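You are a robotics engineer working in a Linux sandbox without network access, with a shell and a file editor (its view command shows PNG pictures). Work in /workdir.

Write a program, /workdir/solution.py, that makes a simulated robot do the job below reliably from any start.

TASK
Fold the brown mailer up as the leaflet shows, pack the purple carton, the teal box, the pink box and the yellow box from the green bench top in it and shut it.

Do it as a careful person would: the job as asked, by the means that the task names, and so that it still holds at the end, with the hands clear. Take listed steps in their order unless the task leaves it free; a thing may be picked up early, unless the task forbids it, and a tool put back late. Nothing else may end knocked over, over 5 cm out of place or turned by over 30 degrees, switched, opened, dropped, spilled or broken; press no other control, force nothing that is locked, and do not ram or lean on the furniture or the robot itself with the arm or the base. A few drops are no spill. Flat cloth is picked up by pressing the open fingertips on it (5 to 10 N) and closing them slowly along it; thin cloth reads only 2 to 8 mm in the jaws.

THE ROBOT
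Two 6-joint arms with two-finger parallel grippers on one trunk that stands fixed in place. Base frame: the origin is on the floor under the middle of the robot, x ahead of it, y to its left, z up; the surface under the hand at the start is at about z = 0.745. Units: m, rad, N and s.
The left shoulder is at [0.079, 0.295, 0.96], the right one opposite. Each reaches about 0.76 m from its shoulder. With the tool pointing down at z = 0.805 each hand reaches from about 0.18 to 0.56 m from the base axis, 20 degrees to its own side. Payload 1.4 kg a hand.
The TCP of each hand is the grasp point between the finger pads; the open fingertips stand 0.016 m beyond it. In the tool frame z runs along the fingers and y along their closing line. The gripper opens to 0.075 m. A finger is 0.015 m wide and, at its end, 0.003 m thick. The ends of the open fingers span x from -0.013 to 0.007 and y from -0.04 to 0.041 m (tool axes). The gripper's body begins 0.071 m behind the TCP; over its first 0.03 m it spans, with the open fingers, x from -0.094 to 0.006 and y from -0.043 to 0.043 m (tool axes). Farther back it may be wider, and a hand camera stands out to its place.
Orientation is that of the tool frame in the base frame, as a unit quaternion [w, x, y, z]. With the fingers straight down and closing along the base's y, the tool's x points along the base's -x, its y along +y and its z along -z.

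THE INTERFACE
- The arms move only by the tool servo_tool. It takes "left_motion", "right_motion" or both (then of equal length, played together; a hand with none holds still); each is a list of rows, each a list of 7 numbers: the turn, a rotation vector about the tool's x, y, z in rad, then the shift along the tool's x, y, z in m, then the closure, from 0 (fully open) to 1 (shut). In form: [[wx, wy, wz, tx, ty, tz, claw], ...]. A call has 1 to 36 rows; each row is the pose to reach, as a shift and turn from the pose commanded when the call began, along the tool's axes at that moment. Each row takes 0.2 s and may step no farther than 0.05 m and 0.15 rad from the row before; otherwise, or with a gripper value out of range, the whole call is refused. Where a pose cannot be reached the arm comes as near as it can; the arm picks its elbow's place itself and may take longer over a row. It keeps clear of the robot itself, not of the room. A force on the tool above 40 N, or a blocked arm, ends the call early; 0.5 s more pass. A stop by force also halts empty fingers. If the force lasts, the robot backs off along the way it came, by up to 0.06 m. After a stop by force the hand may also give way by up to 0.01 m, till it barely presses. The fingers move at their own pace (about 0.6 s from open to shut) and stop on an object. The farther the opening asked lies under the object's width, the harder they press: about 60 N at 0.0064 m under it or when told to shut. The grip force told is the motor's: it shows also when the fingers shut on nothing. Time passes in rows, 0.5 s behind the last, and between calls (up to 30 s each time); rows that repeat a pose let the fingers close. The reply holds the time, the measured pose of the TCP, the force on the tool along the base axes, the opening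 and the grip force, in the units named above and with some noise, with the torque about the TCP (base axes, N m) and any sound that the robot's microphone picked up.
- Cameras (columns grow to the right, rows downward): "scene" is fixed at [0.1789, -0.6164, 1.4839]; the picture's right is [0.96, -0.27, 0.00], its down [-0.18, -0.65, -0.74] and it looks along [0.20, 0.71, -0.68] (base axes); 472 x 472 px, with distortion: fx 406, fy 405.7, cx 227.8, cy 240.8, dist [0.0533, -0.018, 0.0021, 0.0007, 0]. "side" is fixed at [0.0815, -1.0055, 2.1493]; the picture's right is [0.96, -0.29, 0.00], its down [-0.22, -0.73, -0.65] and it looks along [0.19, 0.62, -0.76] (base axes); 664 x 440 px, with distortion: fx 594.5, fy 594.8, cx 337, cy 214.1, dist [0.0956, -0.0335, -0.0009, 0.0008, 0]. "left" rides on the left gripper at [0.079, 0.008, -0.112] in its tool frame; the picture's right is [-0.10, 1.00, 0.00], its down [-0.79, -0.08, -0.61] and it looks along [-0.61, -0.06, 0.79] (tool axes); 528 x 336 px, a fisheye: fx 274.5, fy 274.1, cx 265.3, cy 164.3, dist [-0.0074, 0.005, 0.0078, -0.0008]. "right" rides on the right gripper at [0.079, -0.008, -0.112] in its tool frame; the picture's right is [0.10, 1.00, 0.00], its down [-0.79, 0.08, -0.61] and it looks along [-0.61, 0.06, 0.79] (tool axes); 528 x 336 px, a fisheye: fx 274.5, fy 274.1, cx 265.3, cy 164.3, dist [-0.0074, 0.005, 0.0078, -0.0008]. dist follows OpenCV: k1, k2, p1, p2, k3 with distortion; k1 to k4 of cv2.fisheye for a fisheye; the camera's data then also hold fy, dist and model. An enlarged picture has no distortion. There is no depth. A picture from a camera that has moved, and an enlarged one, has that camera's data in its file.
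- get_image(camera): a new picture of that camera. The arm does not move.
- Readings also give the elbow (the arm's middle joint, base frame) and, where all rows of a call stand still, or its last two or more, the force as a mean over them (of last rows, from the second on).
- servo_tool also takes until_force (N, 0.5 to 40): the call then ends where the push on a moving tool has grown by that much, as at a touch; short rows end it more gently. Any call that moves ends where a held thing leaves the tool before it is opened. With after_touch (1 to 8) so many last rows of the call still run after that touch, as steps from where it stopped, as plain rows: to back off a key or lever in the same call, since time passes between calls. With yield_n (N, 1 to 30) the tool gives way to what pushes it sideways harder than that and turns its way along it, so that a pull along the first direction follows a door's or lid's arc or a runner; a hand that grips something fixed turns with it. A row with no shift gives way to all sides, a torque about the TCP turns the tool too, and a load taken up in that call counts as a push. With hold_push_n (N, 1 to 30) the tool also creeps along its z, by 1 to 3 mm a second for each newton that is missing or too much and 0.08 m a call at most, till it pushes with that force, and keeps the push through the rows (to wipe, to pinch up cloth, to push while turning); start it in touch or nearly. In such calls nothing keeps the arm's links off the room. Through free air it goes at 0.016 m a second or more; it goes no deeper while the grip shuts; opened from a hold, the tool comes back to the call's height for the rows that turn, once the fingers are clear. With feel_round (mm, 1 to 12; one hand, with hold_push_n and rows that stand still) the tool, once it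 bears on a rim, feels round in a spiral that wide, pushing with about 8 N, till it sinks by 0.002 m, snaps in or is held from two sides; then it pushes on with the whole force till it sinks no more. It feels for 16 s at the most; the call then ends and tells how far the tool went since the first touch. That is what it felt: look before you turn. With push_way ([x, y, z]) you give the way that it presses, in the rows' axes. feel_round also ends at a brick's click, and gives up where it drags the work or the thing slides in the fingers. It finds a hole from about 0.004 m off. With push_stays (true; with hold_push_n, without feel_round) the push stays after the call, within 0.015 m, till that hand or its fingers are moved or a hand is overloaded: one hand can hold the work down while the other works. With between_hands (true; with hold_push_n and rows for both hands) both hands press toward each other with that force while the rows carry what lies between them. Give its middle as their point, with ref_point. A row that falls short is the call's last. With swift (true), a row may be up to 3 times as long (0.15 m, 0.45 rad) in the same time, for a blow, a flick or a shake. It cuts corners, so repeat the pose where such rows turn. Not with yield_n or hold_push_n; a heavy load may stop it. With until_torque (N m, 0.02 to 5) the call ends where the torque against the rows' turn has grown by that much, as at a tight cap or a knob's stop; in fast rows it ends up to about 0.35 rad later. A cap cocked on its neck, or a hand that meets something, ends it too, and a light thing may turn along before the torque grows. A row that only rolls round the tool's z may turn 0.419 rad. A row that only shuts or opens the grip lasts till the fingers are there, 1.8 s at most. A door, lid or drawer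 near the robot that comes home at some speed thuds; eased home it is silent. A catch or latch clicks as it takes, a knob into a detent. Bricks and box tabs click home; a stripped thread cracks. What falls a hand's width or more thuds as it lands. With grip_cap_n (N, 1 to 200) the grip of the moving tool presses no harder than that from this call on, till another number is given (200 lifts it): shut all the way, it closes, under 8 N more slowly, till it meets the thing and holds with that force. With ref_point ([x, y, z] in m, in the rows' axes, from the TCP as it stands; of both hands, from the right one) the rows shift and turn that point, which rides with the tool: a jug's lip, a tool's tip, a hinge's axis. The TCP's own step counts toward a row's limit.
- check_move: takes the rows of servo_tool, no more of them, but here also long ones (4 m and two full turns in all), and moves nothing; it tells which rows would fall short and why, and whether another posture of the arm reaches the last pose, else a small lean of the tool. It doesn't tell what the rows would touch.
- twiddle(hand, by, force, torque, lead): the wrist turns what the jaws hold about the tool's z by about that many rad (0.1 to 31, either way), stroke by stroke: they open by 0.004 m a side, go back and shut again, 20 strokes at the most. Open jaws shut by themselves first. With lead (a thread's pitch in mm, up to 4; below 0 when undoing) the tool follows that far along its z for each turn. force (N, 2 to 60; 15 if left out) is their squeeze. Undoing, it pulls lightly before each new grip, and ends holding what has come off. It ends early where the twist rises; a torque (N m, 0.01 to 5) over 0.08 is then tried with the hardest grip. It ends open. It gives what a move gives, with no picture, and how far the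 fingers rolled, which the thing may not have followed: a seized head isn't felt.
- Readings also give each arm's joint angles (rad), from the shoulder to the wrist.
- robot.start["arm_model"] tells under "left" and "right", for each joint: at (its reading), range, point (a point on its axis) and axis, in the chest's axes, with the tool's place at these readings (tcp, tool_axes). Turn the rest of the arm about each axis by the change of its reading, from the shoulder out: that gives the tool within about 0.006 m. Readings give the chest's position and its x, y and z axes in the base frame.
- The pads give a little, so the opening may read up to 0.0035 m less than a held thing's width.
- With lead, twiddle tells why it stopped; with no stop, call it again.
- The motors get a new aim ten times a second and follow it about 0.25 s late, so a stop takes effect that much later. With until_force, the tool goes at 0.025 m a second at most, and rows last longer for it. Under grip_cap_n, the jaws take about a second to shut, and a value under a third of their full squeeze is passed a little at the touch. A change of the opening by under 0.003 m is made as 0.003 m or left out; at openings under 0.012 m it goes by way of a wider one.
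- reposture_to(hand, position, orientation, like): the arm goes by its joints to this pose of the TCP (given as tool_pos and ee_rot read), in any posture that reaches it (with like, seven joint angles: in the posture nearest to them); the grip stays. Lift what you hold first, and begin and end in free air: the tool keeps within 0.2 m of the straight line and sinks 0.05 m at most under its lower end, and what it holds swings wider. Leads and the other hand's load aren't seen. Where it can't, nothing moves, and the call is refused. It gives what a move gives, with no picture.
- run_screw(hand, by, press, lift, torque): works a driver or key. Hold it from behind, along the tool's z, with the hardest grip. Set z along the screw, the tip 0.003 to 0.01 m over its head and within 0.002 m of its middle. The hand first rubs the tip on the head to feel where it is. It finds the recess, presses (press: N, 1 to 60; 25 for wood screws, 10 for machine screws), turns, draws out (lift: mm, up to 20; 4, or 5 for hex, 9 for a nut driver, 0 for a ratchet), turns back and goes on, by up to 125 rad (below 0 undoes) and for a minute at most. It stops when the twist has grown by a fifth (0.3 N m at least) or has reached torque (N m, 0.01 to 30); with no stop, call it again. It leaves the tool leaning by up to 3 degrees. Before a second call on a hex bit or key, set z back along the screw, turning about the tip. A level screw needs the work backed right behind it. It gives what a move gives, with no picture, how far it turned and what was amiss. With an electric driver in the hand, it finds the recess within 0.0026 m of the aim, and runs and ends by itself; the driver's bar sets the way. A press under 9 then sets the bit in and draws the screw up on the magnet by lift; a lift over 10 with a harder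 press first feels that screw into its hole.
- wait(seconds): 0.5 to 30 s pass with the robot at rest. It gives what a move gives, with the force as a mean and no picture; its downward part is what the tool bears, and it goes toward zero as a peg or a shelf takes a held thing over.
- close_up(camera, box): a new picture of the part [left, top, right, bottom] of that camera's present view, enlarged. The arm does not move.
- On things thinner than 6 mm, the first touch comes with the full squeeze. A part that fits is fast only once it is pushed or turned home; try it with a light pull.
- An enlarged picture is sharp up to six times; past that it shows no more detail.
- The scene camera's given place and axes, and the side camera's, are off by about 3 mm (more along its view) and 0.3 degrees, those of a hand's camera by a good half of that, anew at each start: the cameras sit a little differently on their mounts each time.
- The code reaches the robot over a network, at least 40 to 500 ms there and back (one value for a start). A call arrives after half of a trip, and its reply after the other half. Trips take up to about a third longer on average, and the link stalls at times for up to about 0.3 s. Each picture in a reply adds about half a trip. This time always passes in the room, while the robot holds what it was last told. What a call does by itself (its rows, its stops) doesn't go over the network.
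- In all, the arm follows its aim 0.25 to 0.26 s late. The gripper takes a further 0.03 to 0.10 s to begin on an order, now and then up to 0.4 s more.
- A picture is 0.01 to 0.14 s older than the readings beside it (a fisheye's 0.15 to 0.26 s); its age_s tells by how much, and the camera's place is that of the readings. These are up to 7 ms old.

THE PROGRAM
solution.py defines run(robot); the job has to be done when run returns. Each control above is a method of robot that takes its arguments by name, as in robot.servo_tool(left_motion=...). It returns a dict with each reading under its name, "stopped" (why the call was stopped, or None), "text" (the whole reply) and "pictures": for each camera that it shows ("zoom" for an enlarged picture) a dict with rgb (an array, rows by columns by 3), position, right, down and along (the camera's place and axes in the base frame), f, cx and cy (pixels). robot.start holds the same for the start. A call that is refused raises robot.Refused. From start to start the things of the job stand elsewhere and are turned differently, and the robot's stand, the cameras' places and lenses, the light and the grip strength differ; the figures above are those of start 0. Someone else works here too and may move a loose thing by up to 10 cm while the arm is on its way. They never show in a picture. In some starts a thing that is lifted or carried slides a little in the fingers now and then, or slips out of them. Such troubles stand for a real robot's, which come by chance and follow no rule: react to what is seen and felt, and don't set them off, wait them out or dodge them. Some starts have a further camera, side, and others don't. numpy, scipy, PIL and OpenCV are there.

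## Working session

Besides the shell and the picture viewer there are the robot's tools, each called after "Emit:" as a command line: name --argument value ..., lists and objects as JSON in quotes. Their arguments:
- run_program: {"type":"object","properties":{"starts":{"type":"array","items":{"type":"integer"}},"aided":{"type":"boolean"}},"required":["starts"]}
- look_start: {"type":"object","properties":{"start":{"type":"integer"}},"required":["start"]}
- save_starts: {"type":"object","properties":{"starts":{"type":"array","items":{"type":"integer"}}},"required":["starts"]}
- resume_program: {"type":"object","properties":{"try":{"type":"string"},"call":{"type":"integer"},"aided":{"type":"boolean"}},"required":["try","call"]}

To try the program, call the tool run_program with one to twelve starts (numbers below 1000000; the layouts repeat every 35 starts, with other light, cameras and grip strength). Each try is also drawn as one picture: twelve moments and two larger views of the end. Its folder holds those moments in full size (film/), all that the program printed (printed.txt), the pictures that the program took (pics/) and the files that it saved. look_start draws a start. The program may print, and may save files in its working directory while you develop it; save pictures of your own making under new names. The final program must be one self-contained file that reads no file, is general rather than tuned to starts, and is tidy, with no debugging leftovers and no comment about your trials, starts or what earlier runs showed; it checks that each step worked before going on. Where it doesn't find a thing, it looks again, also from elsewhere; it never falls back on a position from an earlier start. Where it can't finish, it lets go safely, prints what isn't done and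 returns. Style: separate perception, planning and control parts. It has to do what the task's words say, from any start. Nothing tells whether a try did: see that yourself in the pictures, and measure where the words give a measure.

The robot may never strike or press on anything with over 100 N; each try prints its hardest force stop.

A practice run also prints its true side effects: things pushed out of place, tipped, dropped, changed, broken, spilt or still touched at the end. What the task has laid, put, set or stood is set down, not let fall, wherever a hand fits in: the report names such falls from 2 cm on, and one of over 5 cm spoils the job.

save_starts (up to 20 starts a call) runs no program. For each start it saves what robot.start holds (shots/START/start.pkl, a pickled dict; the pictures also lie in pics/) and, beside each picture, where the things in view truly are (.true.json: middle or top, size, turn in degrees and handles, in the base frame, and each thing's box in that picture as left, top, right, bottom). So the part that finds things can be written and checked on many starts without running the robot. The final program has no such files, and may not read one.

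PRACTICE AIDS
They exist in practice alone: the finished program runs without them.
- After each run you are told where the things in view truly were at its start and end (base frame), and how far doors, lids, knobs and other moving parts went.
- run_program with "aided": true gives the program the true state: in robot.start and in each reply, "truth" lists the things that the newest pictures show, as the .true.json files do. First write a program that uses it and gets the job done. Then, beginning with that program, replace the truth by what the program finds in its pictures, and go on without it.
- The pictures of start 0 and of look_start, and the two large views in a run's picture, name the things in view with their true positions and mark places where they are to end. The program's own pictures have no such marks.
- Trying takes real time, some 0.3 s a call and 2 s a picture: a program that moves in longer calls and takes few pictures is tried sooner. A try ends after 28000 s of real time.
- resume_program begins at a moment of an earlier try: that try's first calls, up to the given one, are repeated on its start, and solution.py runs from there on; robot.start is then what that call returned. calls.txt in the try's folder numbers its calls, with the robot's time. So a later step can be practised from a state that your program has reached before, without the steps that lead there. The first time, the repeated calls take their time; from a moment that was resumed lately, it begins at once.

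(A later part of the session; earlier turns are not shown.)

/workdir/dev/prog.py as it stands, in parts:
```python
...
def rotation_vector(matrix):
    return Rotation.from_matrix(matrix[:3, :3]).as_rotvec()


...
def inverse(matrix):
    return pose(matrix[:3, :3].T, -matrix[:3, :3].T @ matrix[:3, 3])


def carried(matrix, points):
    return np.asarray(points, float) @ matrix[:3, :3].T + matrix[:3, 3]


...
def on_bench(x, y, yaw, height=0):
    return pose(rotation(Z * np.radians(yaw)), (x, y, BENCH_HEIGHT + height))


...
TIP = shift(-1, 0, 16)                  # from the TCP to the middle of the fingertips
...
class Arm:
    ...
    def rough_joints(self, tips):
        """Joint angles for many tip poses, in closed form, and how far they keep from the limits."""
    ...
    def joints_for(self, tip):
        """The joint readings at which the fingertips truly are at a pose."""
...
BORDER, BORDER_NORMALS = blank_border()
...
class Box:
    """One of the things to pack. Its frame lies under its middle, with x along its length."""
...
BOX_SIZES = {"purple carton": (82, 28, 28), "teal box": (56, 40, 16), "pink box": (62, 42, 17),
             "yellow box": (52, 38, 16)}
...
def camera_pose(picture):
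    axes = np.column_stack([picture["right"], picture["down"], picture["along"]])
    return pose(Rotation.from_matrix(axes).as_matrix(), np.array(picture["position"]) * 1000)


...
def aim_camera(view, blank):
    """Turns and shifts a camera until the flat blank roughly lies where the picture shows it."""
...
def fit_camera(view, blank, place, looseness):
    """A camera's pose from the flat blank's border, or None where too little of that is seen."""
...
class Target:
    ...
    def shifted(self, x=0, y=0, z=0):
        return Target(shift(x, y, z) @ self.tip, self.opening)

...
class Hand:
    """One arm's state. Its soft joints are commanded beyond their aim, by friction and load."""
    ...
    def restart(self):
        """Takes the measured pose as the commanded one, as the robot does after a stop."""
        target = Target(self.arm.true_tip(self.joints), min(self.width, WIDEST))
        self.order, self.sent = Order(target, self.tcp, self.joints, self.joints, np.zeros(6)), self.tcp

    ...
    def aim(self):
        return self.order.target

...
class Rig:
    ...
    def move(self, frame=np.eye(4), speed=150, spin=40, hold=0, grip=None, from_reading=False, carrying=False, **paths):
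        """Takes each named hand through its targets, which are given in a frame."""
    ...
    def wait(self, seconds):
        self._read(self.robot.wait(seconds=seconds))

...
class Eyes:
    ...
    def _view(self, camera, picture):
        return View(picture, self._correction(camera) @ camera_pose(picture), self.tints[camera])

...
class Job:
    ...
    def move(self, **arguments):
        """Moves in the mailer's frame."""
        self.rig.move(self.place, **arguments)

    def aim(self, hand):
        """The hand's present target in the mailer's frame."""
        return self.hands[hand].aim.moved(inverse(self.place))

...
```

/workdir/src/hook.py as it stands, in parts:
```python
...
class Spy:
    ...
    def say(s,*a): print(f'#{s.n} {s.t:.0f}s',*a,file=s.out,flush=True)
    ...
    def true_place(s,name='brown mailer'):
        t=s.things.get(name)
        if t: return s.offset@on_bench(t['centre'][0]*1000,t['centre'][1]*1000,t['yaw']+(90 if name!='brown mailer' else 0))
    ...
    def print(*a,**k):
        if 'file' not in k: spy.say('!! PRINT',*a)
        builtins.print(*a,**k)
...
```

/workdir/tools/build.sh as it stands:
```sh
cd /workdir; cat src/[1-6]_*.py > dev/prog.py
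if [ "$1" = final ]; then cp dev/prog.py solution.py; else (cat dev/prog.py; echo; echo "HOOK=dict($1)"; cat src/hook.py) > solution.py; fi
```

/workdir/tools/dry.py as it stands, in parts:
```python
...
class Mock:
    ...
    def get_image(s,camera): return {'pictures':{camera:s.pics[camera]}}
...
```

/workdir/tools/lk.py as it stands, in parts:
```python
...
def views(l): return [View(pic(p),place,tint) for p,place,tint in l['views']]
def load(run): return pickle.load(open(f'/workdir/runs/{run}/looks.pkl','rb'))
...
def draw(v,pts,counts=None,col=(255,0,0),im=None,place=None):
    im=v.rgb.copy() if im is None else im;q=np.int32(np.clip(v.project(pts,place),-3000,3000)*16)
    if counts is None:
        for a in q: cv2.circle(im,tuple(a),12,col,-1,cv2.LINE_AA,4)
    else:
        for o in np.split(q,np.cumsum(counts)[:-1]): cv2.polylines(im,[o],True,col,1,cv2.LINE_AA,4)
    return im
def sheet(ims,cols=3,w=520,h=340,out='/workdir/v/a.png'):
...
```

Emit:
run_program --starts '[24,0,19,21]' --aided true

```text
start 24: the program ran to its end; ended at 735 s after 319 calls; force stops 0; side effects: none; picture: runs/069_start24/film.png
truly, at the start (base frame, m): brown mailer middle [0.458, -0.006, 0.746], turned -87.0 degrees; purple carton middle [0.341, -0.218, 0.759], turned -82.0 degrees; brown mailer inside top [0.462, -0.006, 0.748], turned -87.0 degrees; teal box middle [0.63, -0.205, 0.753], turned -29.0 degrees; pink box middle [0.526, 0.39, 0.753], turned -1.0 degrees; yellow box middle [0.625, 0.235, 0.753], turned 108.0 degrees; brown mailer right front ear middle [0.373, -0.132, 0.746], turned to -0.0 degrees (shut 90.0, open 0.0); brown mailer front wall middle [0.366, -0.011, 0.746], turned to 0.0 degrees (shut 90.0, open 0.0);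 brown mailer right outer wall middle [0.465, -0.139, 0.746], turned to -0.0 degrees (shut 90.0, open 0.0); brown mailer right wall top middle [0.467, -0.176, 0.746], turned to 0.0 degrees (shut 90.0, open 0.0); brown mailer left front ear middle [0.36, 0.11, 0.746], turned to -0.0 degrees (shut 90.0, open 0.0); brown mailer right inner wall middle [0.469, -0.213, 0.746], turned to 0.0 degrees (shut 90.0, open 0.0); brown mailer left outer wall middle [0.451, 0.126, 0.746], turned to -0.0 degrees (shut 90.0, open 0.0); brown mailer right back ear middle [0.556, -0.123, 0.746], turned to 0.0 degrees (shut 90.0, open 0.0); brown mailer back wall middle [0.551, -0.001, 0.746], turned to -0.0 degrees (shut 90.0, open 0.0); brown mailer left inner wall middle [0.447, 0.2, 0.746], turned to 0.0 degrees (shut 90.0, open 0.0)
truly, at the end (base frame, m): brown mailer middle [0.471, -0.037, 0.746], turned -72.0 degrees; purple carton middle [0.497, 0.44, 0.759], turned -74.0 degrees; brown mailer inside top [0.475, -0.036, 0.748], turned -72.0 degrees; teal box middle [0.59, 0.444, 0.753], turned -73.0 degrees; pink box middle [0.329, 0.432, 0.753], turned -58.0 degrees; yellow box middle [0.406, 0.436, 0.753], turned 106.0 degrees; brown mailer left inner wall middle [0.406, 0.159, 0.748], turned to 0.7 degrees (shut 90.0, open 0.0); brown mailer right front ear middle [0.465, -0.139, 0.783], turned to 88.7 degrees (shut 90.0, open 0.0); brown mailer left wall top middle [0.417, 0.124, 0.747], turned to 0.8 degrees (shut 90.0, open 0.0); brown mailer left lid wing middle [0.516, 0.096, 0.869], turned to -1.0 degrees (shut 90.0, open 0.0); brown mailer front wall middle [0.41, -0.057, 0.78], turned to 81.2 degrees (shut 90.0, open 0.0); brown mailer right inner wall middle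 [0.533, -0.226, 0.773], turned to -0.9 degrees (shut 90.0, open 0.0); brown mailer left outer wall middle [0.429, 0.089, 0.747], turned to 0.2 degrees (shut 90.0, open 0.0); brown mailer left front ear middle [0.405, 0.041, 0.783], turned to 90.0 degrees (shut 90.0, open 0.0); brown mailer right wall top middle [0.524, -0.197, 0.752], turned to 32.9 degrees (shut 90.0, open 0.0); brown mailer left back ear middle [0.477, 0.074, 0.783], turned to 71.5 degrees (shut 90.0, open 0.0)
truly, parts that move: brown mailer right front ear turns from 90 (shut) to 0 (open) degrees: -0 at the start, -6.8 to 162.3 on the way, 88.7 at the end; brown mailer front wall turns from 90 (shut) to 0 (open) degrees: 0 at the start, 0 to 138.2 on the way, 81.2 at the end; brown mailer right outer wall turns from 90 (shut) to 0 (open) degrees: -0 at the start, -0 to 13.8 on the way, 3.1 at the end; brown mailer right wall top turns from 90 (shut) to 0 (open) degrees: 0 at the start, 0 to 33.3 on the way, 32.9 at the end; brown mailer left front ear turns from 90 (shut) to 0 (open) degrees: -0 at the start, -6.8 to 164.2 on the way, 90 at the end; brown mailer right inner wall turns from 90 (shut) to 0 (open) degrees: 0 at the start, -0.9 to 7.1 on the way, -0.9 at the end; brown mailer left outer wall turns from 90 (shut) to 0 (open) degrees: -0 at the start, -0 to 2.9 on the way, 0.2 at the end; brown mailer right back ear turns from 90 (shut) to 0 (open) degrees: 0 at the start, -1 to 144 on the way, 78.1 at the end
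Trying again: the left hand has missed its hold.
Stopped in roll the side walls in: the right side wall is not locked

start 0: the program ran to its end; ended at 659 s after 334 calls; force stops 0; side effects: none; picture: runs/069_start0/film.png
truly, at the start (base frame, m): brown mailer middle [0.436, 0.137, 0.746], turned 158.0 degrees; purple carton middle [0.554, -0.167, 0.759], turned 34.0 degrees; brown mailer inside top [0.435, 0.133, 0.748], turned 158.0 degrees; teal box middle [0.269, -0.225, 0.753], turned 92.0 degrees; pink box middle [0.279, 0.354, 0.753], turned -42.0 degrees; yellow box middle [0.543, 0.309, 0.753], turned 91.0 degrees; brown mailer right lid wing middle [0.262, 0.008, 0.746], turned to 0.0 degrees (shut 90.0, open 0.0); brown mailer tuck flap middle [0.333, -0.115, 0.746], turned to -0.0 degrees (shut 90.0, open 0.0); brown mailer lid middle [0.366, -0.034, 0.746], turned to -0.0 degrees (shut 90.0, open 0.0); brown mailer right outer wall middle [0.314, 0.187, 0.746], turned to -0.0 degrees (shut 90.0, open 0.0); brown mailer right wall top middle [0.279, 0.201, 0.746], turned to 0.0 degrees (shut 90.0, open 0.0); brown mailer right front ear middle [0.359, 0.268, 0.746], turned to -0.0 degrees (shut 90.0, open 0.0); brown mailer right back ear middle [0.289, 0.098, 0.746], turned to 0.0 degrees (shut 90.0, open 0.0); brown mailer right inner wall middle [0.245, 0.215, 0.746], turned to 0.0 degrees (shut 90.0, open 0.0); brown mailer back wall middle [0.401, 0.051, 0.746], turned to -0.0 degrees (shut 90.0, open 0.0); brown mailer front wall middle [0.471, 0.223, 0.746], turned to 0.0 degrees (shut 90.0, open 0.0)
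truly, at the end (base frame, m): brown mailer middle [0.389, 0.049, 0.746], turned -46.0 degrees; purple carton middle [0.54, 0.446, 0.759], turned 103.0 degrees; brown mailer inside top [0.392, 0.052, 0.748], turned -46.0 degrees; teal box middle [0.456, 0.448, 0.753], turned 105.0 degrees; pink box middle [0.294, 0.45, 0.753], turned -33.0 degrees; yellow box middle [0.376, 0.448, 0.753], turned 103.0 degrees; brown mailer left back ear middle [0.37, 0.2, 0.747], turned to 0.1 degrees (shut 90.0, open 0.0); brown mailer left inner wall middle [0.244, 0.197, 0.747], turned to 0.0 degrees (shut 90.0, open 0.0); brown mailer left wall top middle [0.27, 0.171, 0.747], turned to 0.2 degrees (shut 90.0, open 0.0); brown mailer left outer wall middle [0.296, 0.144, 0.747], turned to 0.0 degrees (shut 90.0, open 0.0); brown mailer left lid wing middle [0.442, 0.259, 0.747], turned to 0.2 degrees (shut 90.0, open 0.0); brown mailer left front ear middle [0.248, 0.081, 0.772], turned to 0.3 degrees (shut 90.0, open 0.0); brown mailer right front ear middle [0.418, -0.092, 0.772], turned to 0.3 degrees (shut 90.0, open 0.0); brown mailer back wall middle [0.456, 0.115, 0.747], turned to 0.0 degrees (shut 90.0, open 0.0); brown mailer front wall middle [0.332, -0.006, 0.773], turned to 52.3 degrees (shut 90.0, open 0.0); brown mailer lid middle [0.521, 0.179, 0.747], turned to -0.0 degrees (shut 90.0, open 0.0)
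truly, parts that move: brown mailer right lid wing turns from 90 (shut) to 0 (open) degrees: 0 at the start, 0 to 0.3 on the way, 0 at the end; brown mailer tuck flap turns from 90 (shut) to 0 (open) degrees: -0 at the start, -0 to 0.3 on the way, 0.3 at the end; brown mailer lid turns from 90 (shut) to 0 (open) degrees: -0 at the start, -0 to -0 on the way, -0 at the end; brown mailer right outer wall turns from 90 (shut) to 0 (open) degrees: -0 at the start, -0 to 0.3 on the way, 0.1 at the end; brown mailer right wall top turns from 90 (shut) to 0 (open) degrees: 0 at the start, 0 to 0.4 on the way, 0.1 at the end; brown mailer right front ear turns from 90 (shut) to 0 (open) degrees: -0 at the start, -0 to 0.5 on the way, 0.3 at the end; brown mailer right back ear turns from 90 (shut) to 0 (open) degrees: 0 at the start, -0.1 to 0.2 on the way, 0.1 at the end; brown mailer right inner wall turns from 90 (shut) to 0 (open) degrees: 0 at the start, 0 to 0 on the way, -0 at the end
Stopped in raise the front wall: the front wall does not stand

start 19: the program ran to its end; ended at 275 s after 163 calls; force stops 0; side effects: none; picture: runs/069_start19/film.png
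truly, at the start (base frame, m): brown mailer middle [0.434, -0.046, 0.746], turned -60.0 degrees; purple carton middle [0.734, -0.324, 0.759], turned -156.0 degrees; brown mailer inside top [0.438, -0.044, 0.748], turned -60.0 degrees; teal box middle [0.646, -0.239, 0.753], turned -98.0 degrees; pink box middle [0.555, 0.272, 0.753], turned -33.0 degrees; yellow box middle [0.373, 0.295, 0.753], turned 22.0 degrees; brown mailer left wall top middle [0.35, 0.102, 0.746], turned to 0.0 degrees (shut 90.0, open 0.0); brown mailer left inner wall middle [0.332, 0.133, 0.746], turned to 0.0 degrees (shut 90.0, open 0.0); brown mailer left outer wall middle [0.368, 0.069, 0.746], turned to -0.0 degrees (shut 90.0, open 0.0); brown mailer left front ear middle [0.294, 0.014, 0.746], turned to -0.0 degrees (shut 90.0, open 0.0); brown mailer left back ear middle [0.453, 0.105, 0.746], turned to 0.0 degrees (shut 90.0, open 0.0); brown mailer front wall middle [0.354, -0.092, 0.746], turned to 0.0 degrees (shut 90.0, open 0.0); brown mailer right front ear middle [0.415, -0.197, 0.746], turned to -0.0 degrees (shut 90.0, open 0.0); brown mailer back wall middle [0.515, 0.001, 0.746], turned to -0.0 degrees (shut 90.0, open 0.0); brown mailer left lid wing middle [0.539, 0.143, 0.746], turned to 0.0 degrees (shut 90.0, open 0.0); brown mailer right outer wall middle [0.5, -0.161, 0.746], turned to -0.0 degrees (shut 90.0, open 0.0)
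truly, at the end (base frame, m): brown mailer middle [0.401, 0.027, 0.746], turned -66.0 degrees; purple carton middle [0.375, 0.019, 0.762], turned -64.0 degrees; brown mailer inside top [0.405, 0.029, 0.748], turned -66.0 degrees; teal box middle [0.543, 0.368, 0.753], turned -77.0 degrees; pink box middle [0.462, 0.367, 0.753], turned -77.0 degrees; yellow box middle [0.382, 0.37, 0.753], turned 103.0 degrees; brown mailer left inner wall middle [0.317, 0.216, 0.747], turned to 0.0 degrees (shut 90.0, open 0.0); brown mailer left wall top middle [0.332, 0.182, 0.747], turned to 0.0 degrees (shut 90.0, open 0.0); brown mailer left outer wall middle [0.347, 0.148, 0.747], turned to 0.1 degrees (shut 90.0, open 0.0); brown mailer left back ear middle [0.436, 0.175, 0.747], turned to 0.0 degrees (shut 90.0, open 0.0); brown mailer right front ear middle [0.367, -0.121, 0.747], turned to 0.0 degrees (shut 90.0, open 0.0); brown mailer left front ear middle [0.268, 0.101, 0.747], turned to 0.0 degrees (shut 90.0, open 0.0); brown mailer right inner wall middle [0.486, -0.161, 0.747], turned to -0.0 degrees (shut 90.0, open 0.0); brown mailer right wall top middle [0.471, -0.128, 0.747], turned to 0.0 degrees (shut 90.0, open 0.0); brown mailer left lid wing middle [0.524, 0.205, 0.747], turned to 0.0 degrees (shut 90.0, open 0.0); brown mailer right outer wall middle [0.455, -0.094, 0.747], turned to 0.0 degrees (shut 90.0, open 0.0)
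truly, parts that move: brown mailer left wall top turns from 90 (shut) to 0 (open) degrees: 0 at the start, 0 to 0 on the way, 0 at the end; brown mailer left inner wall turns from 90 (shut) to 0 (open) degrees: 0 at the start, 0 to 0 on the way, 0 at the end; brown mailer left outer wall turns from 90 (shut) to 0 (open) degrees: -0 at the start, -0 to 0.1 on the way, 0.1 at the end; brown mailer left front ear turns from 90 (shut) to 0 (open) degrees: -0 at the start, -0 to -0 on the way, 0 at the end; brown mailer left back ear turns from 90 (shut) to 0 (open) degrees: 0 at the start, 0 to 0 on the way, 0 at the end; brown mailer front wall turns from 90 (shut) to 0 (open) degrees: 0 at the start, 0 to 0.1 on the way, 0.1 at the end; brown mailer right front ear turns from 90 (shut) to 0 (open) degrees: -0 at the start, -0 to -0 on the way, 0 at the end; brown mailer back wall turns from 90 (shut) to 0 (open) degrees: -0 at the start, -0 to -0 on the way, 0 at the end
Trying again: a pose is out of reach.
Trying again: a pose is out of reach.
Trying again: a pose is out of reach.
Trying again: a pose is out of reach.
Stopped in clear the boxes out of the way: the purple carton could not be moved

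start 21: the program ran to its end; ended at 182 s after 118 calls; force stops 0; side effects: none; picture: runs/069_start21/film.png
truly, at the start (base frame, m): brown mailer middle [0.319, -0.107, 0.746], turned -91.0 degrees; purple carton middle [0.205, -0.401, 0.759], turned -131.0 degrees; brown mailer inside top [0.323, -0.108, 0.748], turned -91.0 degrees; teal box middle [0.469, -0.407, 0.753], turned -118.0 degrees; pink box middle [0.418, 0.184, 0.753], turned -13.0 degrees; yellow box middle [0.531, 0.131, 0.753], turned 114.0 degrees; brown mailer right wall top middle [0.316, -0.277, 0.746], turned to 0.0 degrees (shut 90.0, open 0.0); brown mailer right outer wall middle [0.317, -0.24, 0.746], turned to -0.0 degrees (shut 90.0, open 0.0); brown mailer left wall top middle [0.323, 0.062, 0.746], turned to 0.0 degrees (shut 90.0, open 0.0); brown mailer left outer wall middle [0.322, 0.025, 0.746], turned to -0.0 degrees (shut 90.0, open 0.0); brown mailer right inner wall middle [0.315, -0.314, 0.746], turned to 0.0 degrees (shut 90.0, open 0.0); brown mailer left front ear middle [0.23, 0.016, 0.746], turned to -0.0 degrees (shut 90.0, open 0.0); brown mailer left inner wall middle [0.323, 0.099, 0.746], turned to 0.0 degrees (shut 90.0, open 0.0); brown mailer right front ear middle [0.225, -0.227, 0.746], turned to -0.0 degrees (shut 90.0, open 0.0); brown mailer right back ear middle [0.409, -0.231, 0.746], turned to 0.0 degrees (shut 90.0, open 0.0); brown mailer left back ear middle [0.413, 0.012, 0.746], turned to 0.0 degrees (shut 90.0, open 0.0)
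truly, at the end (base frame, m): brown mailer middle [0.319, -0.107, 0.747], turned -91.0 degrees; purple carton middle [0.205, -0.401, 0.759], turned -131.0 degrees; brown mailer inside top [0.323, -0.108, 0.748], turned -91.0 degrees; teal box middle [0.469, -0.407, 0.753], turned -118.0 degrees; pink box middle [0.526, 0.345, 0.753], turned 106.0 degrees; yellow box middle [0.365, 0.019, 0.756], turned -90.0 degrees; brown mailer right wall top middle [0.316, -0.277, 0.747], turned to -0.0 degrees (shut 90.0, open 0.0); brown mailer right outer wall middle [0.317, -0.24, 0.747], turned to 0.0 degrees (shut 90.0, open 0.0); brown mailer right inner wall middle [0.315, -0.314, 0.747], turned to -0.0 degrees (shut 90.0, open 0.0); brown mailer right front ear middle [0.225, -0.227, 0.747], turned to -0.0 degrees (shut 90.0, open 0.0); brown mailer right back ear middle [0.409, -0.231, 0.746], turned to -0.0 degrees (shut 90.0, open 0.0); brown mailer front wall middle [0.227, -0.106, 0.747], turned to -0.0 degrees (shut 90.0, open 0.0); brown mailer left inner wall middle [0.323, 0.099, 0.747], turned to -0.0 degrees (shut 90.0, open 0.0); brown mailer back wall middle [0.412, -0.109, 0.746], turned to 0.0 degrees (shut 90.0, open 0.0); brown mailer right lid wing middle [0.502, -0.223, 0.747], turned to -0.0 degrees (shut 90.0, open 0.0); brown mailer left wall top middle [0.323, 0.062, 0.747], turned to 0.1 degrees (shut 90.0, open 0.0)
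truly, parts that move: brown mailer right wall top turns from 90 (shut) to 0 (open) degrees: 0 at the start, 0 to 0 on the way, -0 at the end; brown mailer right outer wall turns from 90 (shut) to 0 (open) degrees: -0 at the start, -0 to -0 on the way, 0 at the end; brown mailer left wall top turns from 90 (shut) to 0 (open) degrees: 0 at the start, 0 to 0.1 on the way, 0.1 at the end; brown mailer left outer wall turns from 90 (shut) to 0 (open) degrees: -0 at the start, -0 to -0 on the way, -0 at the end; brown mailer right inner wall turns from 90 (shut) to 0 (open) degrees: 0 at the start, 0 to 0 on the way, -0 at the end; brown mailer left front ear turns from 90 (shut) to 0 (open) degrees: -0 at the start, -0 to -0 on the way, 0 at the end; brown mailer left inner wall turns from 90 (shut) to 0 (open) degrees: 0 at the start, 0 to 0 on the way, -0 at the end; brown mailer right front ear turns from 90 (shut) to 0 (open) degrees: -0 at the start, -0 to -0 on the way, -0 at the end
Stopped in clear the boxes out of the way: the yellow box could not be moved
```

```bash
cd /workdir; cat > tools/lg.sh <<'E'
# lg.sh run from to [grep -v pattern]
awk -v a=$2 -v b=$3 '{n=substr($1,2)+0} n>=a&&n<=b' /workdir/runs/$1/log.txt | grep -v -E " (CAM|ARM) |${4:-zzzz}" | cut -c1-${W:-190}
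E
for s in 21 19; do echo == $s; grep -E "ARM|CAL|BENCH|BOX|!!|STEP" runs/069_start$s/log.txt | grep -v "^#[12][0-9] " | uniq -f2 | cut -c1-130 | tail -42; done
```

```text
== 21
#0 0s == STEP find the mailer and the boxes | M(319 -107 1 -91 0) pu(205 -401 14 -131 0) te(469 -407 8 -118 0) pi(418 184 8 -13 0)
#31 30s ARM 1 (1.0 1.2 0.9 0.7 1.6 0.9 0.9 1.0)
#33 34s ARM -1 (1.7 1.6 1.7 1.7 1.6 1.5 1.6 1.5 1.2)
#34 34s ARM 1 (1.0 1.1 0.9 0.7 1.6 1.0 0.9 1.0 0.6)
#36 37s ARM -1 (1.5 1.6 1.7 1.9 1.7 1.6 1.5 1.4 1.2 1.1)
#38 37s ARM 1 (0.8 1.2 0.9 0.8 1.6 1.0 1.0 1.1 0.6 1.3)
#38 37s ARM -1 (1.5 1.6 1.7 1.9 1.7 1.6 1.5 1.4 1.2 1.1)
#38 37s ARM 1 (0.8 1.2 0.9 0.8 1.6 1.0 1.0 1.1 0.6 1.3)
#38 37s CAL True (5.2 3.0 -0.1) (-0.1 0.0 0.6 0.4 0.2 -1.1 0.8 -0.7 1.9 0.9 -0.5 -0.2 0.7 -1.8 -0.1 -0.5 0.5 -0.5 -0.6 -1.1 0.0 0.
#50 48s BENCH (165 645 485)
#56 55s BOX purple False   !! OFF
#56 55s BOX teal True (472 -414 154) d(1.1 -1.0 1.6) 
#56 55s BOX pink True (420 179 80) d(0.1 1.6 3.1) 
#56 55s BOX yellow True (534 126 23) d(0.3 -0.4 -0.9) 
#56 55s == STEP clear the boxes out of the way | 
#58 62s BOX pink True (418 180 77) d(1.1 3.9 0.1) 
#67 80s BOX yellow True (533 126 24) d(1.2 -0.8 0.1) 
#74 97s BOX yellow True (370 13 75) d(0.6 -0.7 0.1) 
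#84 121s BOX yellow True (368 16 30) d(-0.3 2.9 1.1) 
#93 137s BOX yellow True (370 13 -179) d(1.4 -0.6 2.1) 
#100 150s BOX yellow True (367 13 -2) d(0.7 -1.6 0.1) 
#107 163s BOX yellow True (367 12 -2) d(0.9 -1.6 -0.9) 
#114 176s !! PRINT Stopped in clear the boxes out of the way: the yellow box could not be moved
== 19
#0 0s == STEP find the mailer and the boxes | M(434 -46 1 -60 0) pu(734 -324 14 -156 0) te(646 -239 8 -98 0) pi(555 272 8 -33 0) y
#30 32s ARM -1 (0.6 0.9 0.5 0.9 0.6 0.7 0.6 0.7)
#31 32s ARM 1 (0.6 1.4 0.7 0.8 1.8 0.9 0.7 0.9)
#33 36s ARM -1 (0.7 0.9 0.6 0.8 0.6 0.8 0.6 0.7 0.7)
#34 36s ARM 1 (0.6 1.4 0.7 0.7 1.9 0.9 0.7 1.1 1.2)
#36 40s ARM -1 (0.8 0.8 0.6 0.8 0.6 0.7 0.7 0.8 0.8 0.6)
#37 40s ARM 1 (0.7 1.5 0.6 0.6 1.9 1.0 0.8 1.1 1.2 1.0)
#37 40s ARM -1 (0.8 0.8 0.6 0.8 0.6 0.7 0.7 0.8 0.8 0.6)
#37 40s ARM 1 (0.7 1.5 0.6 0.6 1.9 1.0 0.8 1.1 1.2 1.0)
#37 40s CAL True (-6.6 -4.4 2.0) (0.1 -0.3 0.4 -0.6 0.6 0.4 0.8 0.7 0.9 -1.2 -0.2 -0.3 1.3 -0.4 0.9 -1.2 -0.6 0.8 0.0 -0.4 0.0 0.5
#49 52s BENCH (270 780 500)
#56 60s BOX purple True (739 -309 116) d(0.4 2.7 0.0) 
#56 60s BOX teal True (648 -228 -8) d(2.5 0.5 -2.5) 
#56 60s BOX pink True (536 280 61) d(0.0 0.8 2.0) 
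#56 60s BOX yellow True (350 295 115) d(0.4 3.7 1.0) 
#56 60s == STEP clear the boxes out of the way | 
#58 67s BOX yellow True (352 295 114) d(-0.4 2.6 -0.5) 
#67 85s BOX pink True (538 280 59) d(1.5 -0.6 0.0) 
#77 105s BOX teal True (648 -227 174) d(2.2 1.2 0.5) 
#87 127s BOX teal True (364 15 135) d(1.2 -3.6 0.0) 
#98 162s BOX purple True (632 -304 117) d(1.1 2.9 1.0) 
#100 165s BOX purple True (631 -305 116) d(0.9 1.3 0.0) 
#108 186s BOX purple True (370 12 32) d(0.4 -1.4 1.0) 
#110 193s !! failed transfer a pose is out of reach
#110 193s !! PRINT Trying again: a pose is out of reach.
#119 203s BOX purple False   !! OFF
#121 208s BOX purple True (375 11 31) d(4.0 -6.6 1.0) !! OFF
#125 216s !! failed transfer a pose is out of reach
#125 216s !! PRINT Trying again: a pose is out of reach.
#134 227s BOX purple False   !! OFF
#136 231s BOX purple True (378 12 30) d(7.5 -13.3 1.0) !! OFF
#140 240s !! failed transfer a pose is out of reach
#140 240s !! PRINT Trying again: a pose is out of reach.
#149 251s BOX purple False   !! OFF
#151 256s BOX purple True (386 10 30) d(12.9 -20.0 1.0) !! OFF
#155 265s !! failed transfer a pose is out of reach
#155 265s !! PRINT Trying again: a pose is out of reach.
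#160 273s !! PRINT Stopped in clear the boxes out of the way: the purple carton could not be moved
```

```bash
cd /workdir; sh tools/lg.sh 069_start19 93 125 "find|let_go"; echo; sh tools/lg.sh 069_start0 125 200 "look|stroke"| head -60
```

```text
#93 144s park l(-328 56 180)e(3 2 5) | 
#94 149s travel r(394 127 73)e(3 -2 4) | 
#95 152s draw_nearer r(394 127 28)e(3 -2 3)F(0 0 -6) | 
#96 156s draw_nearer r(334 35 98)e(1 2 1) | pu(627 -315 14 -156 0)
#97 162s travel r(123 -25 210)e(1 1 -2) | 
#98 162s BOX purple True (632 -304 117) d(1.1 2.9 1.0) 
#99 165s travel r(283 40 80)e(1 4 7) | 
#100 165s BOX purple True (631 -305 116) d(0.9 1.3 0.0) 
#101 168s transfer r(335 34 13)e(2 0 1) | 
#102 172s transfer r(335 34 13)e(4 3 0)w27.0 | pu(630 -314 14 -156 0)
#103 176s transfer r(-78 -10 31)e(1 -5 -3)w27.0 | M(402 27 2 -66 0) pu(379 11 29 -62 2)
#104 178s set_down r(-78 -10 15)e(0 -5 2)F(0 0 -2)w27.0 | pu(378 12 17 -61 1)
#105 180s set_down r(-80 -62 83)e(-2 4 5) | 
#106 183s park r(122 -225 180)e(1 -0 -3) | 
#107 186s travel l(-79 -34 97)e(-1 -3 1) | 
#108 186s BOX purple True (370 12 32) d(0.4 -1.4 1.0) 
#109 188s transfer l(-76 -17 14)e(1 1 0) | 
#110 193s transfer l(-76 -17 14)e(1 2 -2)w27.0 | 
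#110 193s !! failed transfer a pose is out of reach
#110 193s !! PRINT Trying again: a pose is out of reach.
#116 203s travel l(-222 302 94)e(6 9 12)r(4 -2 0) | 
#119 203s BOX purple False   !! OFF
#120 208s travel l(-80 -36 97)e(2 -1 -3) | 
#121 208s BOX purple True (375 11 31) d(4.0 -6.6 1.0) !! OFF
#122 210s transfer l(-79 -18 14)e(3 -1 1) | 
#123 211s transfer l(-79 -18 14)e(4 -1 0) | 
#124 212s transfer l(-79 -18 14)e(-3 -1 0) | 
#125 216s transfer l(-79 -18 14)e(-4 -0 1)w27.0 | pu(375 18 17 -63 0)
#125 216s !! failed transfer a pose is out of reach
#125 216s !! PRINT Trying again: a pose is out of reach.

#179 272s lift_front_edge r(153 -281 180)e(1 -3 -3) | 
#180 276s lift_front_edge l(61 -97 16)e(0 -5 0) | 
#181 277s lift_front_edge l(61 -97 8)e(3 -5 2) | 
#182 278s lift_front_edge l(61 -97 7)e(1 1 1) | 
#183 280s lift_front_edge l(61 -97 -1)e(4 -0 4)F(0 0 -18) | 
#184 282s lift_front_edge l(61 -95 -1)e(4 -2 4)F(0 0 -18)w68.8 | 
#185 285s lift_front_edge l(61 -87 19)e(4 -3 3)F(0 0 -14) | f=3
#186 287s lift_front_edge l(61 -91 13)e(4 -4 4)F(0 0 -18) | 
#187 290s lift_front_edge l(61 -97 72)e(-2 -4 -5) | 
#188 293s raise_front_wall l(-160 63 230)e(-1 -0 2) r(97 -202 230)e(1 0 3) | 
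#192 293s LOOK raise_front_wall d(-0.8 -0.3 0.5) f=3/4 mis 0.007 0.3s 
#193 297s lift_front_edge r(155 -280 180)e(-0 -1 -3) | 
#194 300s lift_front_edge l(61 -97 16)e(0 -6 -1) | 
#195 301s lift_front_edge l(61 -97 8)e(4 -4 1) | 
#196 302s lift_front_edge l(61 -97 7)e(-1 1 -0) | 
#197 305s lift_front_edge l(61 -97 -1)e(3 1 4)F(0 0 -18) | 
#198 307s lift_front_edge l(61 -95 -1)e(3 -2 4)F(0 0 -18)w67.0 | 
#199 309s lift_front_edge l(61 -87 19)e(2 -4 5)F(0 0 -14) | f=36
#200 312s lift_front_edge l(61 -90 12)e(3 -5 5)F(0 0 -18) | f=23
```

```bash
cd /workdir; python3 - <<'E'
import sys; sys.path.insert(0,'tools')
from lk import *
ims=[]
for l in load('069_start19'):
    if l['kind']=='box' and l['n'] in (108,121,136,151):
        V=views(l);v=V[0];b=Box(l['name'],BOX_SIZES[l['name']]);t=l['things'][l['name']];T=l['offset']@on_bench(t['centre'][0]*1000,t['centre'][1]*1000,t['yaw']+90,3);print(t['centre'],v.place[:3,3])
        im=draw(v,carried(T,b.corners));im=draw(v,carried(l['out'],b.corners),im=im,col=(0,0,255));im=draw(v,carried(l['true'],BORDER),im=im,col=(255,255,0))
        ims+=[im]
sheet(ims,2,780,500)
E
```

```text
[0.378, 0.012, 0.762] [262.2 -39.2 950.7]
[0.377, 0.013, 0.762] [261.7 -41.  945.6]
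[0.374, 0.019, 0.762] [248.2 -28.  938.4]
[0.374, 0.02, 0.762] [251.4 -26.6 939.6]
```

View /workdir/v/a.png

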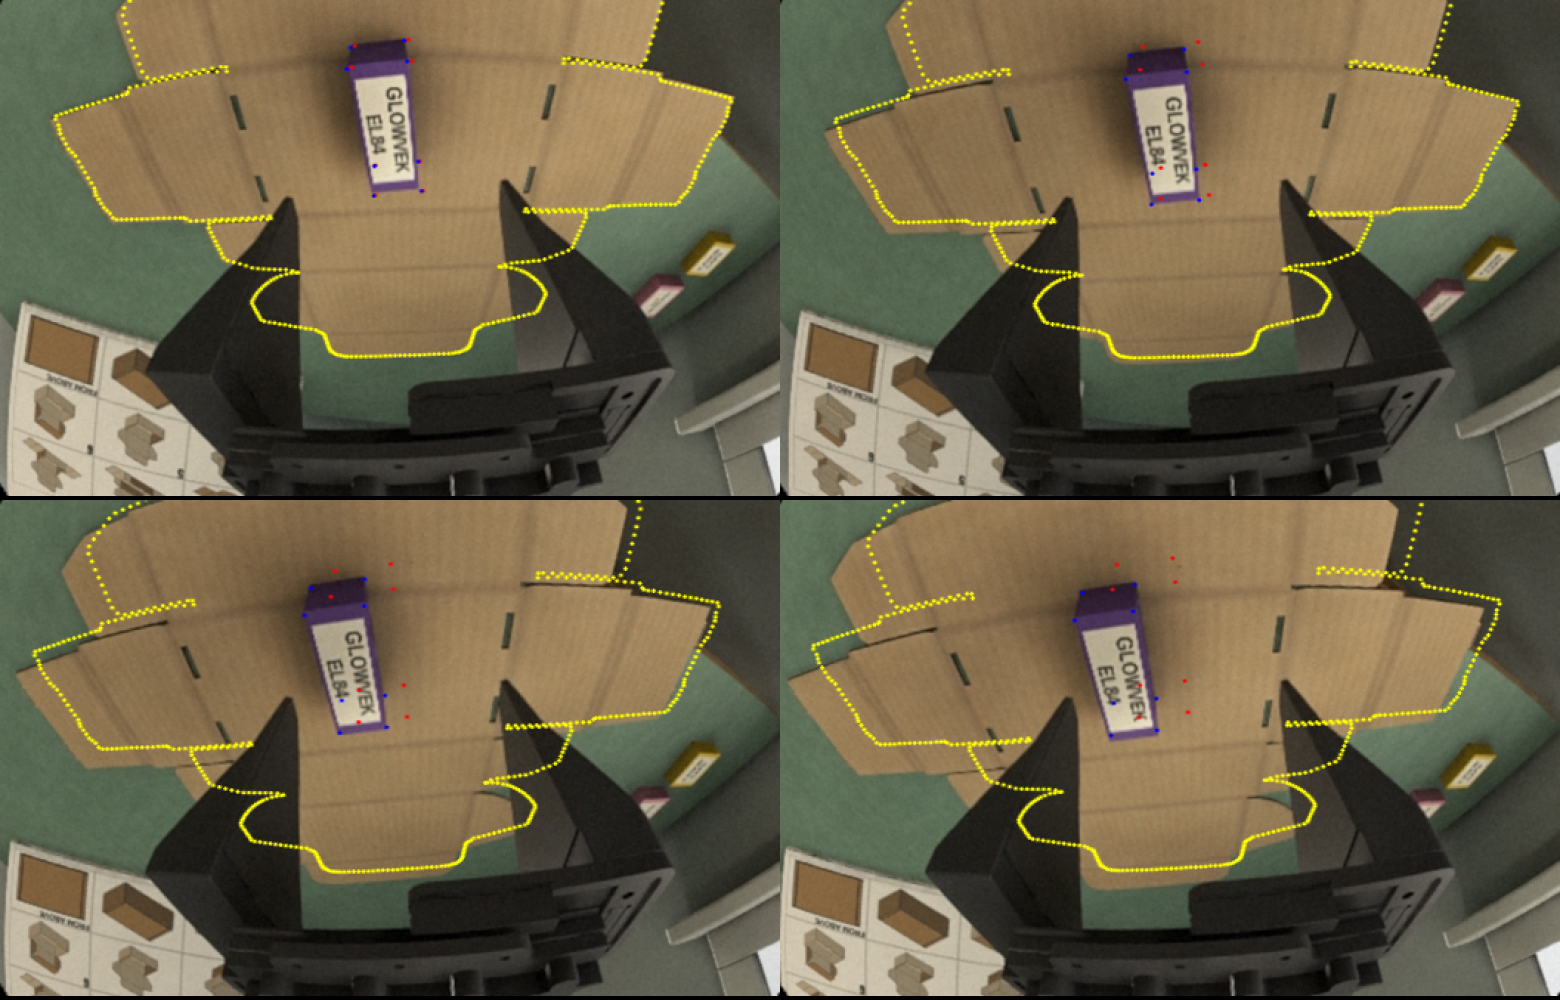

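```bash
cd /workdir; python3 - <<'E'
import sys; sys.path.insert(0,'tools')
from lk import *
run='069_start19';L=load(run);S,st=pickle.load(open(f'runs/{run}/states.pkl','rb'));F=pickle.load(open(f'runs/{run}/fric.pkl','rb'))
h=Hand('left',S);seat=inverse(h.tcp@TIP)@camera_pose(S['pictures']['left']);a=h.arm;a.errors=st[56]['hands']['left'][0]
for l in L:
    if l['kind']=='box' and l['n'] in (87,108,121,136,151):
        v=views(l)[0];P=aim_camera(v,l['true']);Q=fit_camera(v,l['true'],P,3);Q=P if Q is None else Q
        R=camera_pose(l['views'][0][0]);q=a.rough_joints((R@inverse(seat))[None])[0][0]
        print(l['n'],'read',R[:3,3],'assumed',v.place[:3,3],'fit',Q[:3,3],np.degrees(rotation_vector(Q@inverse(v.place))),'q',q*57.3,'assumed',a.joints_for(v.place@inverse(seat))*57.3,'fit',a.joints_for(Q@inverse(seat))*57.3)
for f in F:
    if f[5]=='travel' and f[0]=='left': print((f[3]*57.3).round(1),(f[2]*1000).round())
E
```

```text
87 read [310.8 113.3 949.3] assumed [291.2 102.1 942. ] fit [292.3 102.8 942. ] [ 0.2 -0.2 -0.1] q [40.7 34.4 88.  47.6 87.  -8.1] assumed [40.9 35.1 87.5 47.4 87.  -7.9] fit [40.8 35.1 87.4 47.4 87.3 -8.1]
108 read [271.3 -29.  957.6] assumed [262.2 -39.2 950.7] fit [262.2 -36.5 949.5] [ 0.2 -0.1 -0.4] q [ 42.3  37.8  80.7  60.5 100.   69.2] assumed [41.9 38.2 80.3 60.1 99.8 68.8] fit [ 41.7  38.   80.8  59.7 100.   68.2]
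121 read [271.2 -31.6 952.6] assumed [261.7 -41.  945.6] fit [259.3 -36.6 941.4] [ 0.6  0.4 -0.4] q [ 42.6  38.1  81.1  59.  100.2  69.3] assumed [ 42.2  38.5  80.7  58.9 100.1  68.9] fit [ 42.   38.3  82.1  58.3 100.2  68.3]
136 read [259.3 -17.5 945.9] assumed [248.2 -28.  938.4] fit [243.6 -21.3 931.9] [ 1.1  1.  -0.2] q [ 42.4  36.   86.5  57.3 100.1  68. ] assumed [ 42.1  36.5  86.2  57.2 100.   67.6] fit [ 41.9  36.3  88.3  56.7 100.2  67.2]
151 read [261.9 -16.9 947.8] assumed [251.4 -26.6 939.6] fit [242.8 -17.4 930.3] [ 1.7  1.8 -0.4] q [42.  36.1 86.  57.5 99.9 67.8] assumed [41.7 36.6 85.8 57.4 99.9 67.4] fit [ 41.5  36.3  89.   56.8 100.   66.8]
[ -1.4  16.1 116.2  46.   77.2 -69.5] [  3.  18.  19. -23. -19. -20.]
[ 4.2 57.1 48.  72.3 99.5 61.7] [  5.  31. -20.  15.  16.  17.]
[40.8 34.5 88.  47.5 87.  -8. ] [  2.  25. -24. -16. -19. -13.]
[ 42.4  37.7  80.7  60.5 100.   69.3] [  4.  28. -24.  17.  18.  10.]
[-0.3 72.7 15.3 78.8 91.6 11.9] [ -9.  59. -47.  37.  13.  15.]
[ 42.7  38.   81.2  59.  100.2  69.4] [  3.  18. -25. -15.  15.  13.]
[-0.5 71.5 21.6 77.9 91.5 12.2] [  -5.   80. -157.   52.   15.   10.]
[ 42.5  36.   86.6  57.3 100.1  68.1] [  0.  27. -40.  -6.  15.  12.]
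[-0.3 73.4 17.7 79.7 91.5 12.2] [ -9.  47. -89.  21.  15.  10.]
[42.1 36.1 86.1 57.5 99.9 67.8] [  5.  22. -28. -12.  18.  16.]
```

```bash
cd /workdir; cat > dev/s1.txt <<'E'
for h in job.hands.values(): h.restart()
def shot(tag):
    r=spy.get_image(camera='left');p=r['pictures']['left'];v=job.eyes._view('left',p);T=spy.true_place()
    Q=fit_camera(v,T,aim_camera(v,T),3)
    spy.say(tag,p['age_s'],[k for k in r if 'left' in k][:2],np.round(np.array(p['position'])*1000,1),None if Q is None else (np.round((Q-v.place)[:3,3],1),np.round(np.degrees(rotation_vector(Q@inverse(v.place))),1)),r.get('left_wrist_force'))
for i in range(3): shot('a')
rig.wait(1);shot('w1');rig.wait(4);shot('w4')
for dz in(10,-10,0):
    rig.move(left=[job.hands['left'].aim.shifted(z=dz)],hold=1);shot('m');shot('m')
E
sh tools/build.sh "resume=('069_start19',56),script=open('/workdir/dev/s1.txt').read()"; sed -n 148,152p runs/069_start19/calls.txt
```

```text
148 251.8 s get_image
149 252.0 s get_image
150 255.7 s servo_tool
151 255.8 s get_image
152 258.1 s servo_tool
```

Emit:
resume_program --try "069_start19" --call 150 --aided true

```text
start 19: the program ran to its end; ended at 268 s after 16 calls; force stops 0; side effects: none; picture: runs/070_start19/film.png
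truly, at the start (base frame, m): brown mailer middle [0.434, -0.046, 0.746], turned -60.0 degrees; purple carton middle [0.734, -0.324, 0.759], turned -156.0 degrees; brown mailer inside top [0.438, -0.044, 0.748], turned -60.0 degrees; teal box middle [0.646, -0.239, 0.753], turned -98.0 degrees; pink box middle [0.555, 0.272, 0.753], turned -33.0 degrees; yellow box middle [0.373, 0.295, 0.753], turned 22.0 degrees; brown mailer left wall top middle [0.35, 0.102, 0.746], turned to 0.0 degrees (shut 90.0, open 0.0); brown mailer left inner wall middle [0.332, 0.133, 0.746], turned to 0.0 degrees (shut 90.0, open 0.0); brown mailer left outer wall middle [0.368, 0.069, 0.746], turned to -0.0 degrees (shut 90.0, open 0.0); brown mailer left front ear middle [0.294, 0.014, 0.746], turned to -0.0 degrees (shut 90.0, open 0.0); brown mailer left back ear middle [0.453, 0.105, 0.746], turned to 0.0 degrees (shut 90.0, open 0.0); brown mailer front wall middle [0.354, -0.092, 0.746], turned to 0.0 degrees (shut 90.0, open 0.0); brown mailer right front ear middle [0.415, -0.197, 0.746], turned to -0.0 degrees (shut 90.0, open 0.0); brown mailer back wall middle [0.515, 0.001, 0.746], turned to -0.0 degrees (shut 90.0, open 0.0); brown mailer left lid wing middle [0.539, 0.143, 0.746], turned to 0.0 degrees (shut 90.0, open 0.0); brown mailer right outer wall middle [0.5, -0.161, 0.746], turned to -0.0 degrees (shut 90.0, open 0.0)
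truly, at the end (base frame, m): brown mailer middle [0.401, 0.027, 0.746], turned -66.0 degrees; purple carton middle [0.374, 0.02, 0.762], turned -63.0 degrees; brown mailer inside top [0.405, 0.029, 0.748], turned -66.0 degrees; teal box middle [0.543, 0.368, 0.753], turned -77.0 degrees; pink box middle [0.462, 0.367, 0.753], turned -77.0 degrees; yellow box middle [0.382, 0.37, 0.753], turned 103.0 degrees; brown mailer front wall middle [0.317, -0.01, 0.747], turned to 0.1 degrees (shut 90.0, open 0.0); brown mailer left front ear middle [0.268, 0.101, 0.747], turned to 0.0 degrees (shut 90.0, open 0.0); brown mailer right front ear middle [0.367, -0.121, 0.747], turned to 0.0 degrees (shut 90.0, open 0.0); brown mailer left outer wall middle [0.347, 0.148, 0.747], turned to 0.1 degrees (shut 90.0, open 0.0); brown mailer back wall middle [0.486, 0.065, 0.747], turned to 0.0 degrees (shut 90.0, open 0.0); brown mailer right outer wall middle [0.455, -0.094, 0.747], turned to 0.0 degrees (shut 90.0, open 0.0); brown mailer left wall top middle [0.332, 0.182, 0.747], turned to 0.0 degrees (shut 90.0, open 0.0); brown mailer right wall top middle [0.471, -0.128, 0.747], turned to 0.0 degrees (shut 90.0, open 0.0); brown mailer left back ear middle [0.436, 0.175, 0.747], turned to 0.0 degrees (shut 90.0, open 0.0); brown mailer right back ear middle [0.535, -0.046, 0.747], turned to 0.0 degrees (shut 90.0, open 0.0)
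truly, parts that move: brown mailer left wall top turns from 90 (shut) to 0 (open) degrees: 0 at the start, 0 to 0 on the way, 0 at the end; brown mailer left inner wall turns from 90 (shut) to 0 (open) degrees: 0 at the start, 0 to 0 on the way, 0 at the end; brown mailer left outer wall turns from 90 (shut) to 0 (open) degrees: -0 at the start, -0 to 0.1 on the way, 0.1 at the end; brown mailer left front ear turns from 90 (shut) to 0 (open) degrees: -0 at the start, -0 to -0 on the way, 0 at the end; brown mailer left back ear turns from 90 (shut) to 0 (open) degrees: 0 at the start, 0 to 0 on the way, 0 at the end; brown mailer front wall turns from 90 (shut) to 0 (open) degrees: 0 at the start, 0 to 0.1 on the way, 0.1 at the end; brown mailer right front ear turns from 90 (shut) to 0 (open) degrees: -0 at the start, -0 to -0 on the way, 0 at the end; brown mailer back wall turns from 90 (shut) to 0 (open) degrees: -0 at the start, -0 to -0 on the way, 0 at the end
```

```bash
cd /workdir; cut -c1-220 runs/070_start19/log.txt; sh tools/lg.sh 069_start19 140 150 | cut -c1-120
```

```text
#57 256s CAM (16.0 2.7)
#57 256s a 0.178 [] [262.  -16.9 947.8] (array([-8.4, 10.2, -9. ]), array([ 1.7,  2. , -0.4])) None
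#58 256s CAM (6.7 0.9)
#58 256s a 0.174 [] [262.4 -17.2 948. ] (array([-2.7,  5.2, -3.2]), array([ 0.5,  0.6, -0.3])) None
#59 256s CAM (2.2 0.3)
#59 256s a 0.162 [] [263.6 -18.2 949. ] (array([0.3, 2.2, 0.2]), array([-0.1, -0.1, -0.3])) None
#61 258s CAM (2.1 0.2)
#61 258s w1 0.163 [] [263.7 -18.3 949. ] (array([-0. ,  2.1, -0. ]), array([ 0. , -0.1, -0.2])) None
#63 263s CAM (2.4 0.3)
#63 263s w4 0.181 [] [264.  -18.7 949. ] (array([-0.2,  2.4, -0.2]), array([-0. , -0. , -0.3])) None
#64 264s ? l(-96 -39 96)e(8 3 -0) | M(401 27 1 -66 0) pu(374 20 17 -63 0) te(543 368 8 -77 0) pi(462 367 8 -77 0) ye(382 370 8 103 0)
#65 264s CAM (2.6 0.4)
#65 264s m 0.168 [] [265.8 -20.3 956.5] (array([-0.3,  2.6, -0.2]), array([ 0. , -0. , -0.4])) None
#66 264s CAM (2.9 0.4)
#66 264s m 0.187 [] [265.7 -20.3 956.9] (array([-0.6,  2.8, -0.5]), array([ 0.1, -0. , -0.4])) None
#67 266s ? l(-96 -39 86)e(11 3 -2) | 
#68 266s CAM (3.5 0.2)
#68 266s m 0.187 [] [267.8 -22.8 943.5] (array([ 0.1,  3.4, -0.7]), array([ 0.1,  0.2, -0.1])) None
#69 266s CAM (3.2 0.1)
#69 266s m 0.176 [] [267.9 -22.9 943.4] (array([ 0.7,  3. , -0.8]), array([-0. ,  0. , -0.1])) None
#70 268s ? l(-96 -39 86)e(12 3 -2) | 
#71 268s CAM (3.1 0.2)
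#71 268s m 0.19 [] [267.8 -22.9 943.2] (array([ 0.5,  2.9, -1.1]), array([ 0.1, -0. , -0.1])) None
#72 268s CAM (3.2 0.2)
#72 268s m 0.179 [] [267.8 -22.9 943.1] (array([ 0.4,  3. , -1. ]), array([ 0. , -0. , -0.2])) None
#140 240s transfer l(-86 -18 14)e(1 2 -1)w27.0 | 
#140 240s !! failed transfer a pose is out of reach
#140 240s !! PRINT Trying again: a pose is out of reach.
#141 241s let_go l(-86 -18 14)e(-0 2 -2)w27.0 | 
#142 243s let_go l(-86 -18 14)e(-0 2 -2)w26.3 r(122 -225 180)e(2 1 -0) | 
#143 245s let_go l(-86 -30 73)e(9 1 6) | 
#144 247s let_go l(-328 56 180)e(-1 2 3) | 
#145 248s let_go r(122 -225 180)e(2 1 -0) | 
#146 251s travel l(-222 302 94)e(-1 -4 -7) | 
#149 251s BOX purple False   !! OFF
#150 256s travel l(-88 -35 97)e(-10 -4 -11) | 
```

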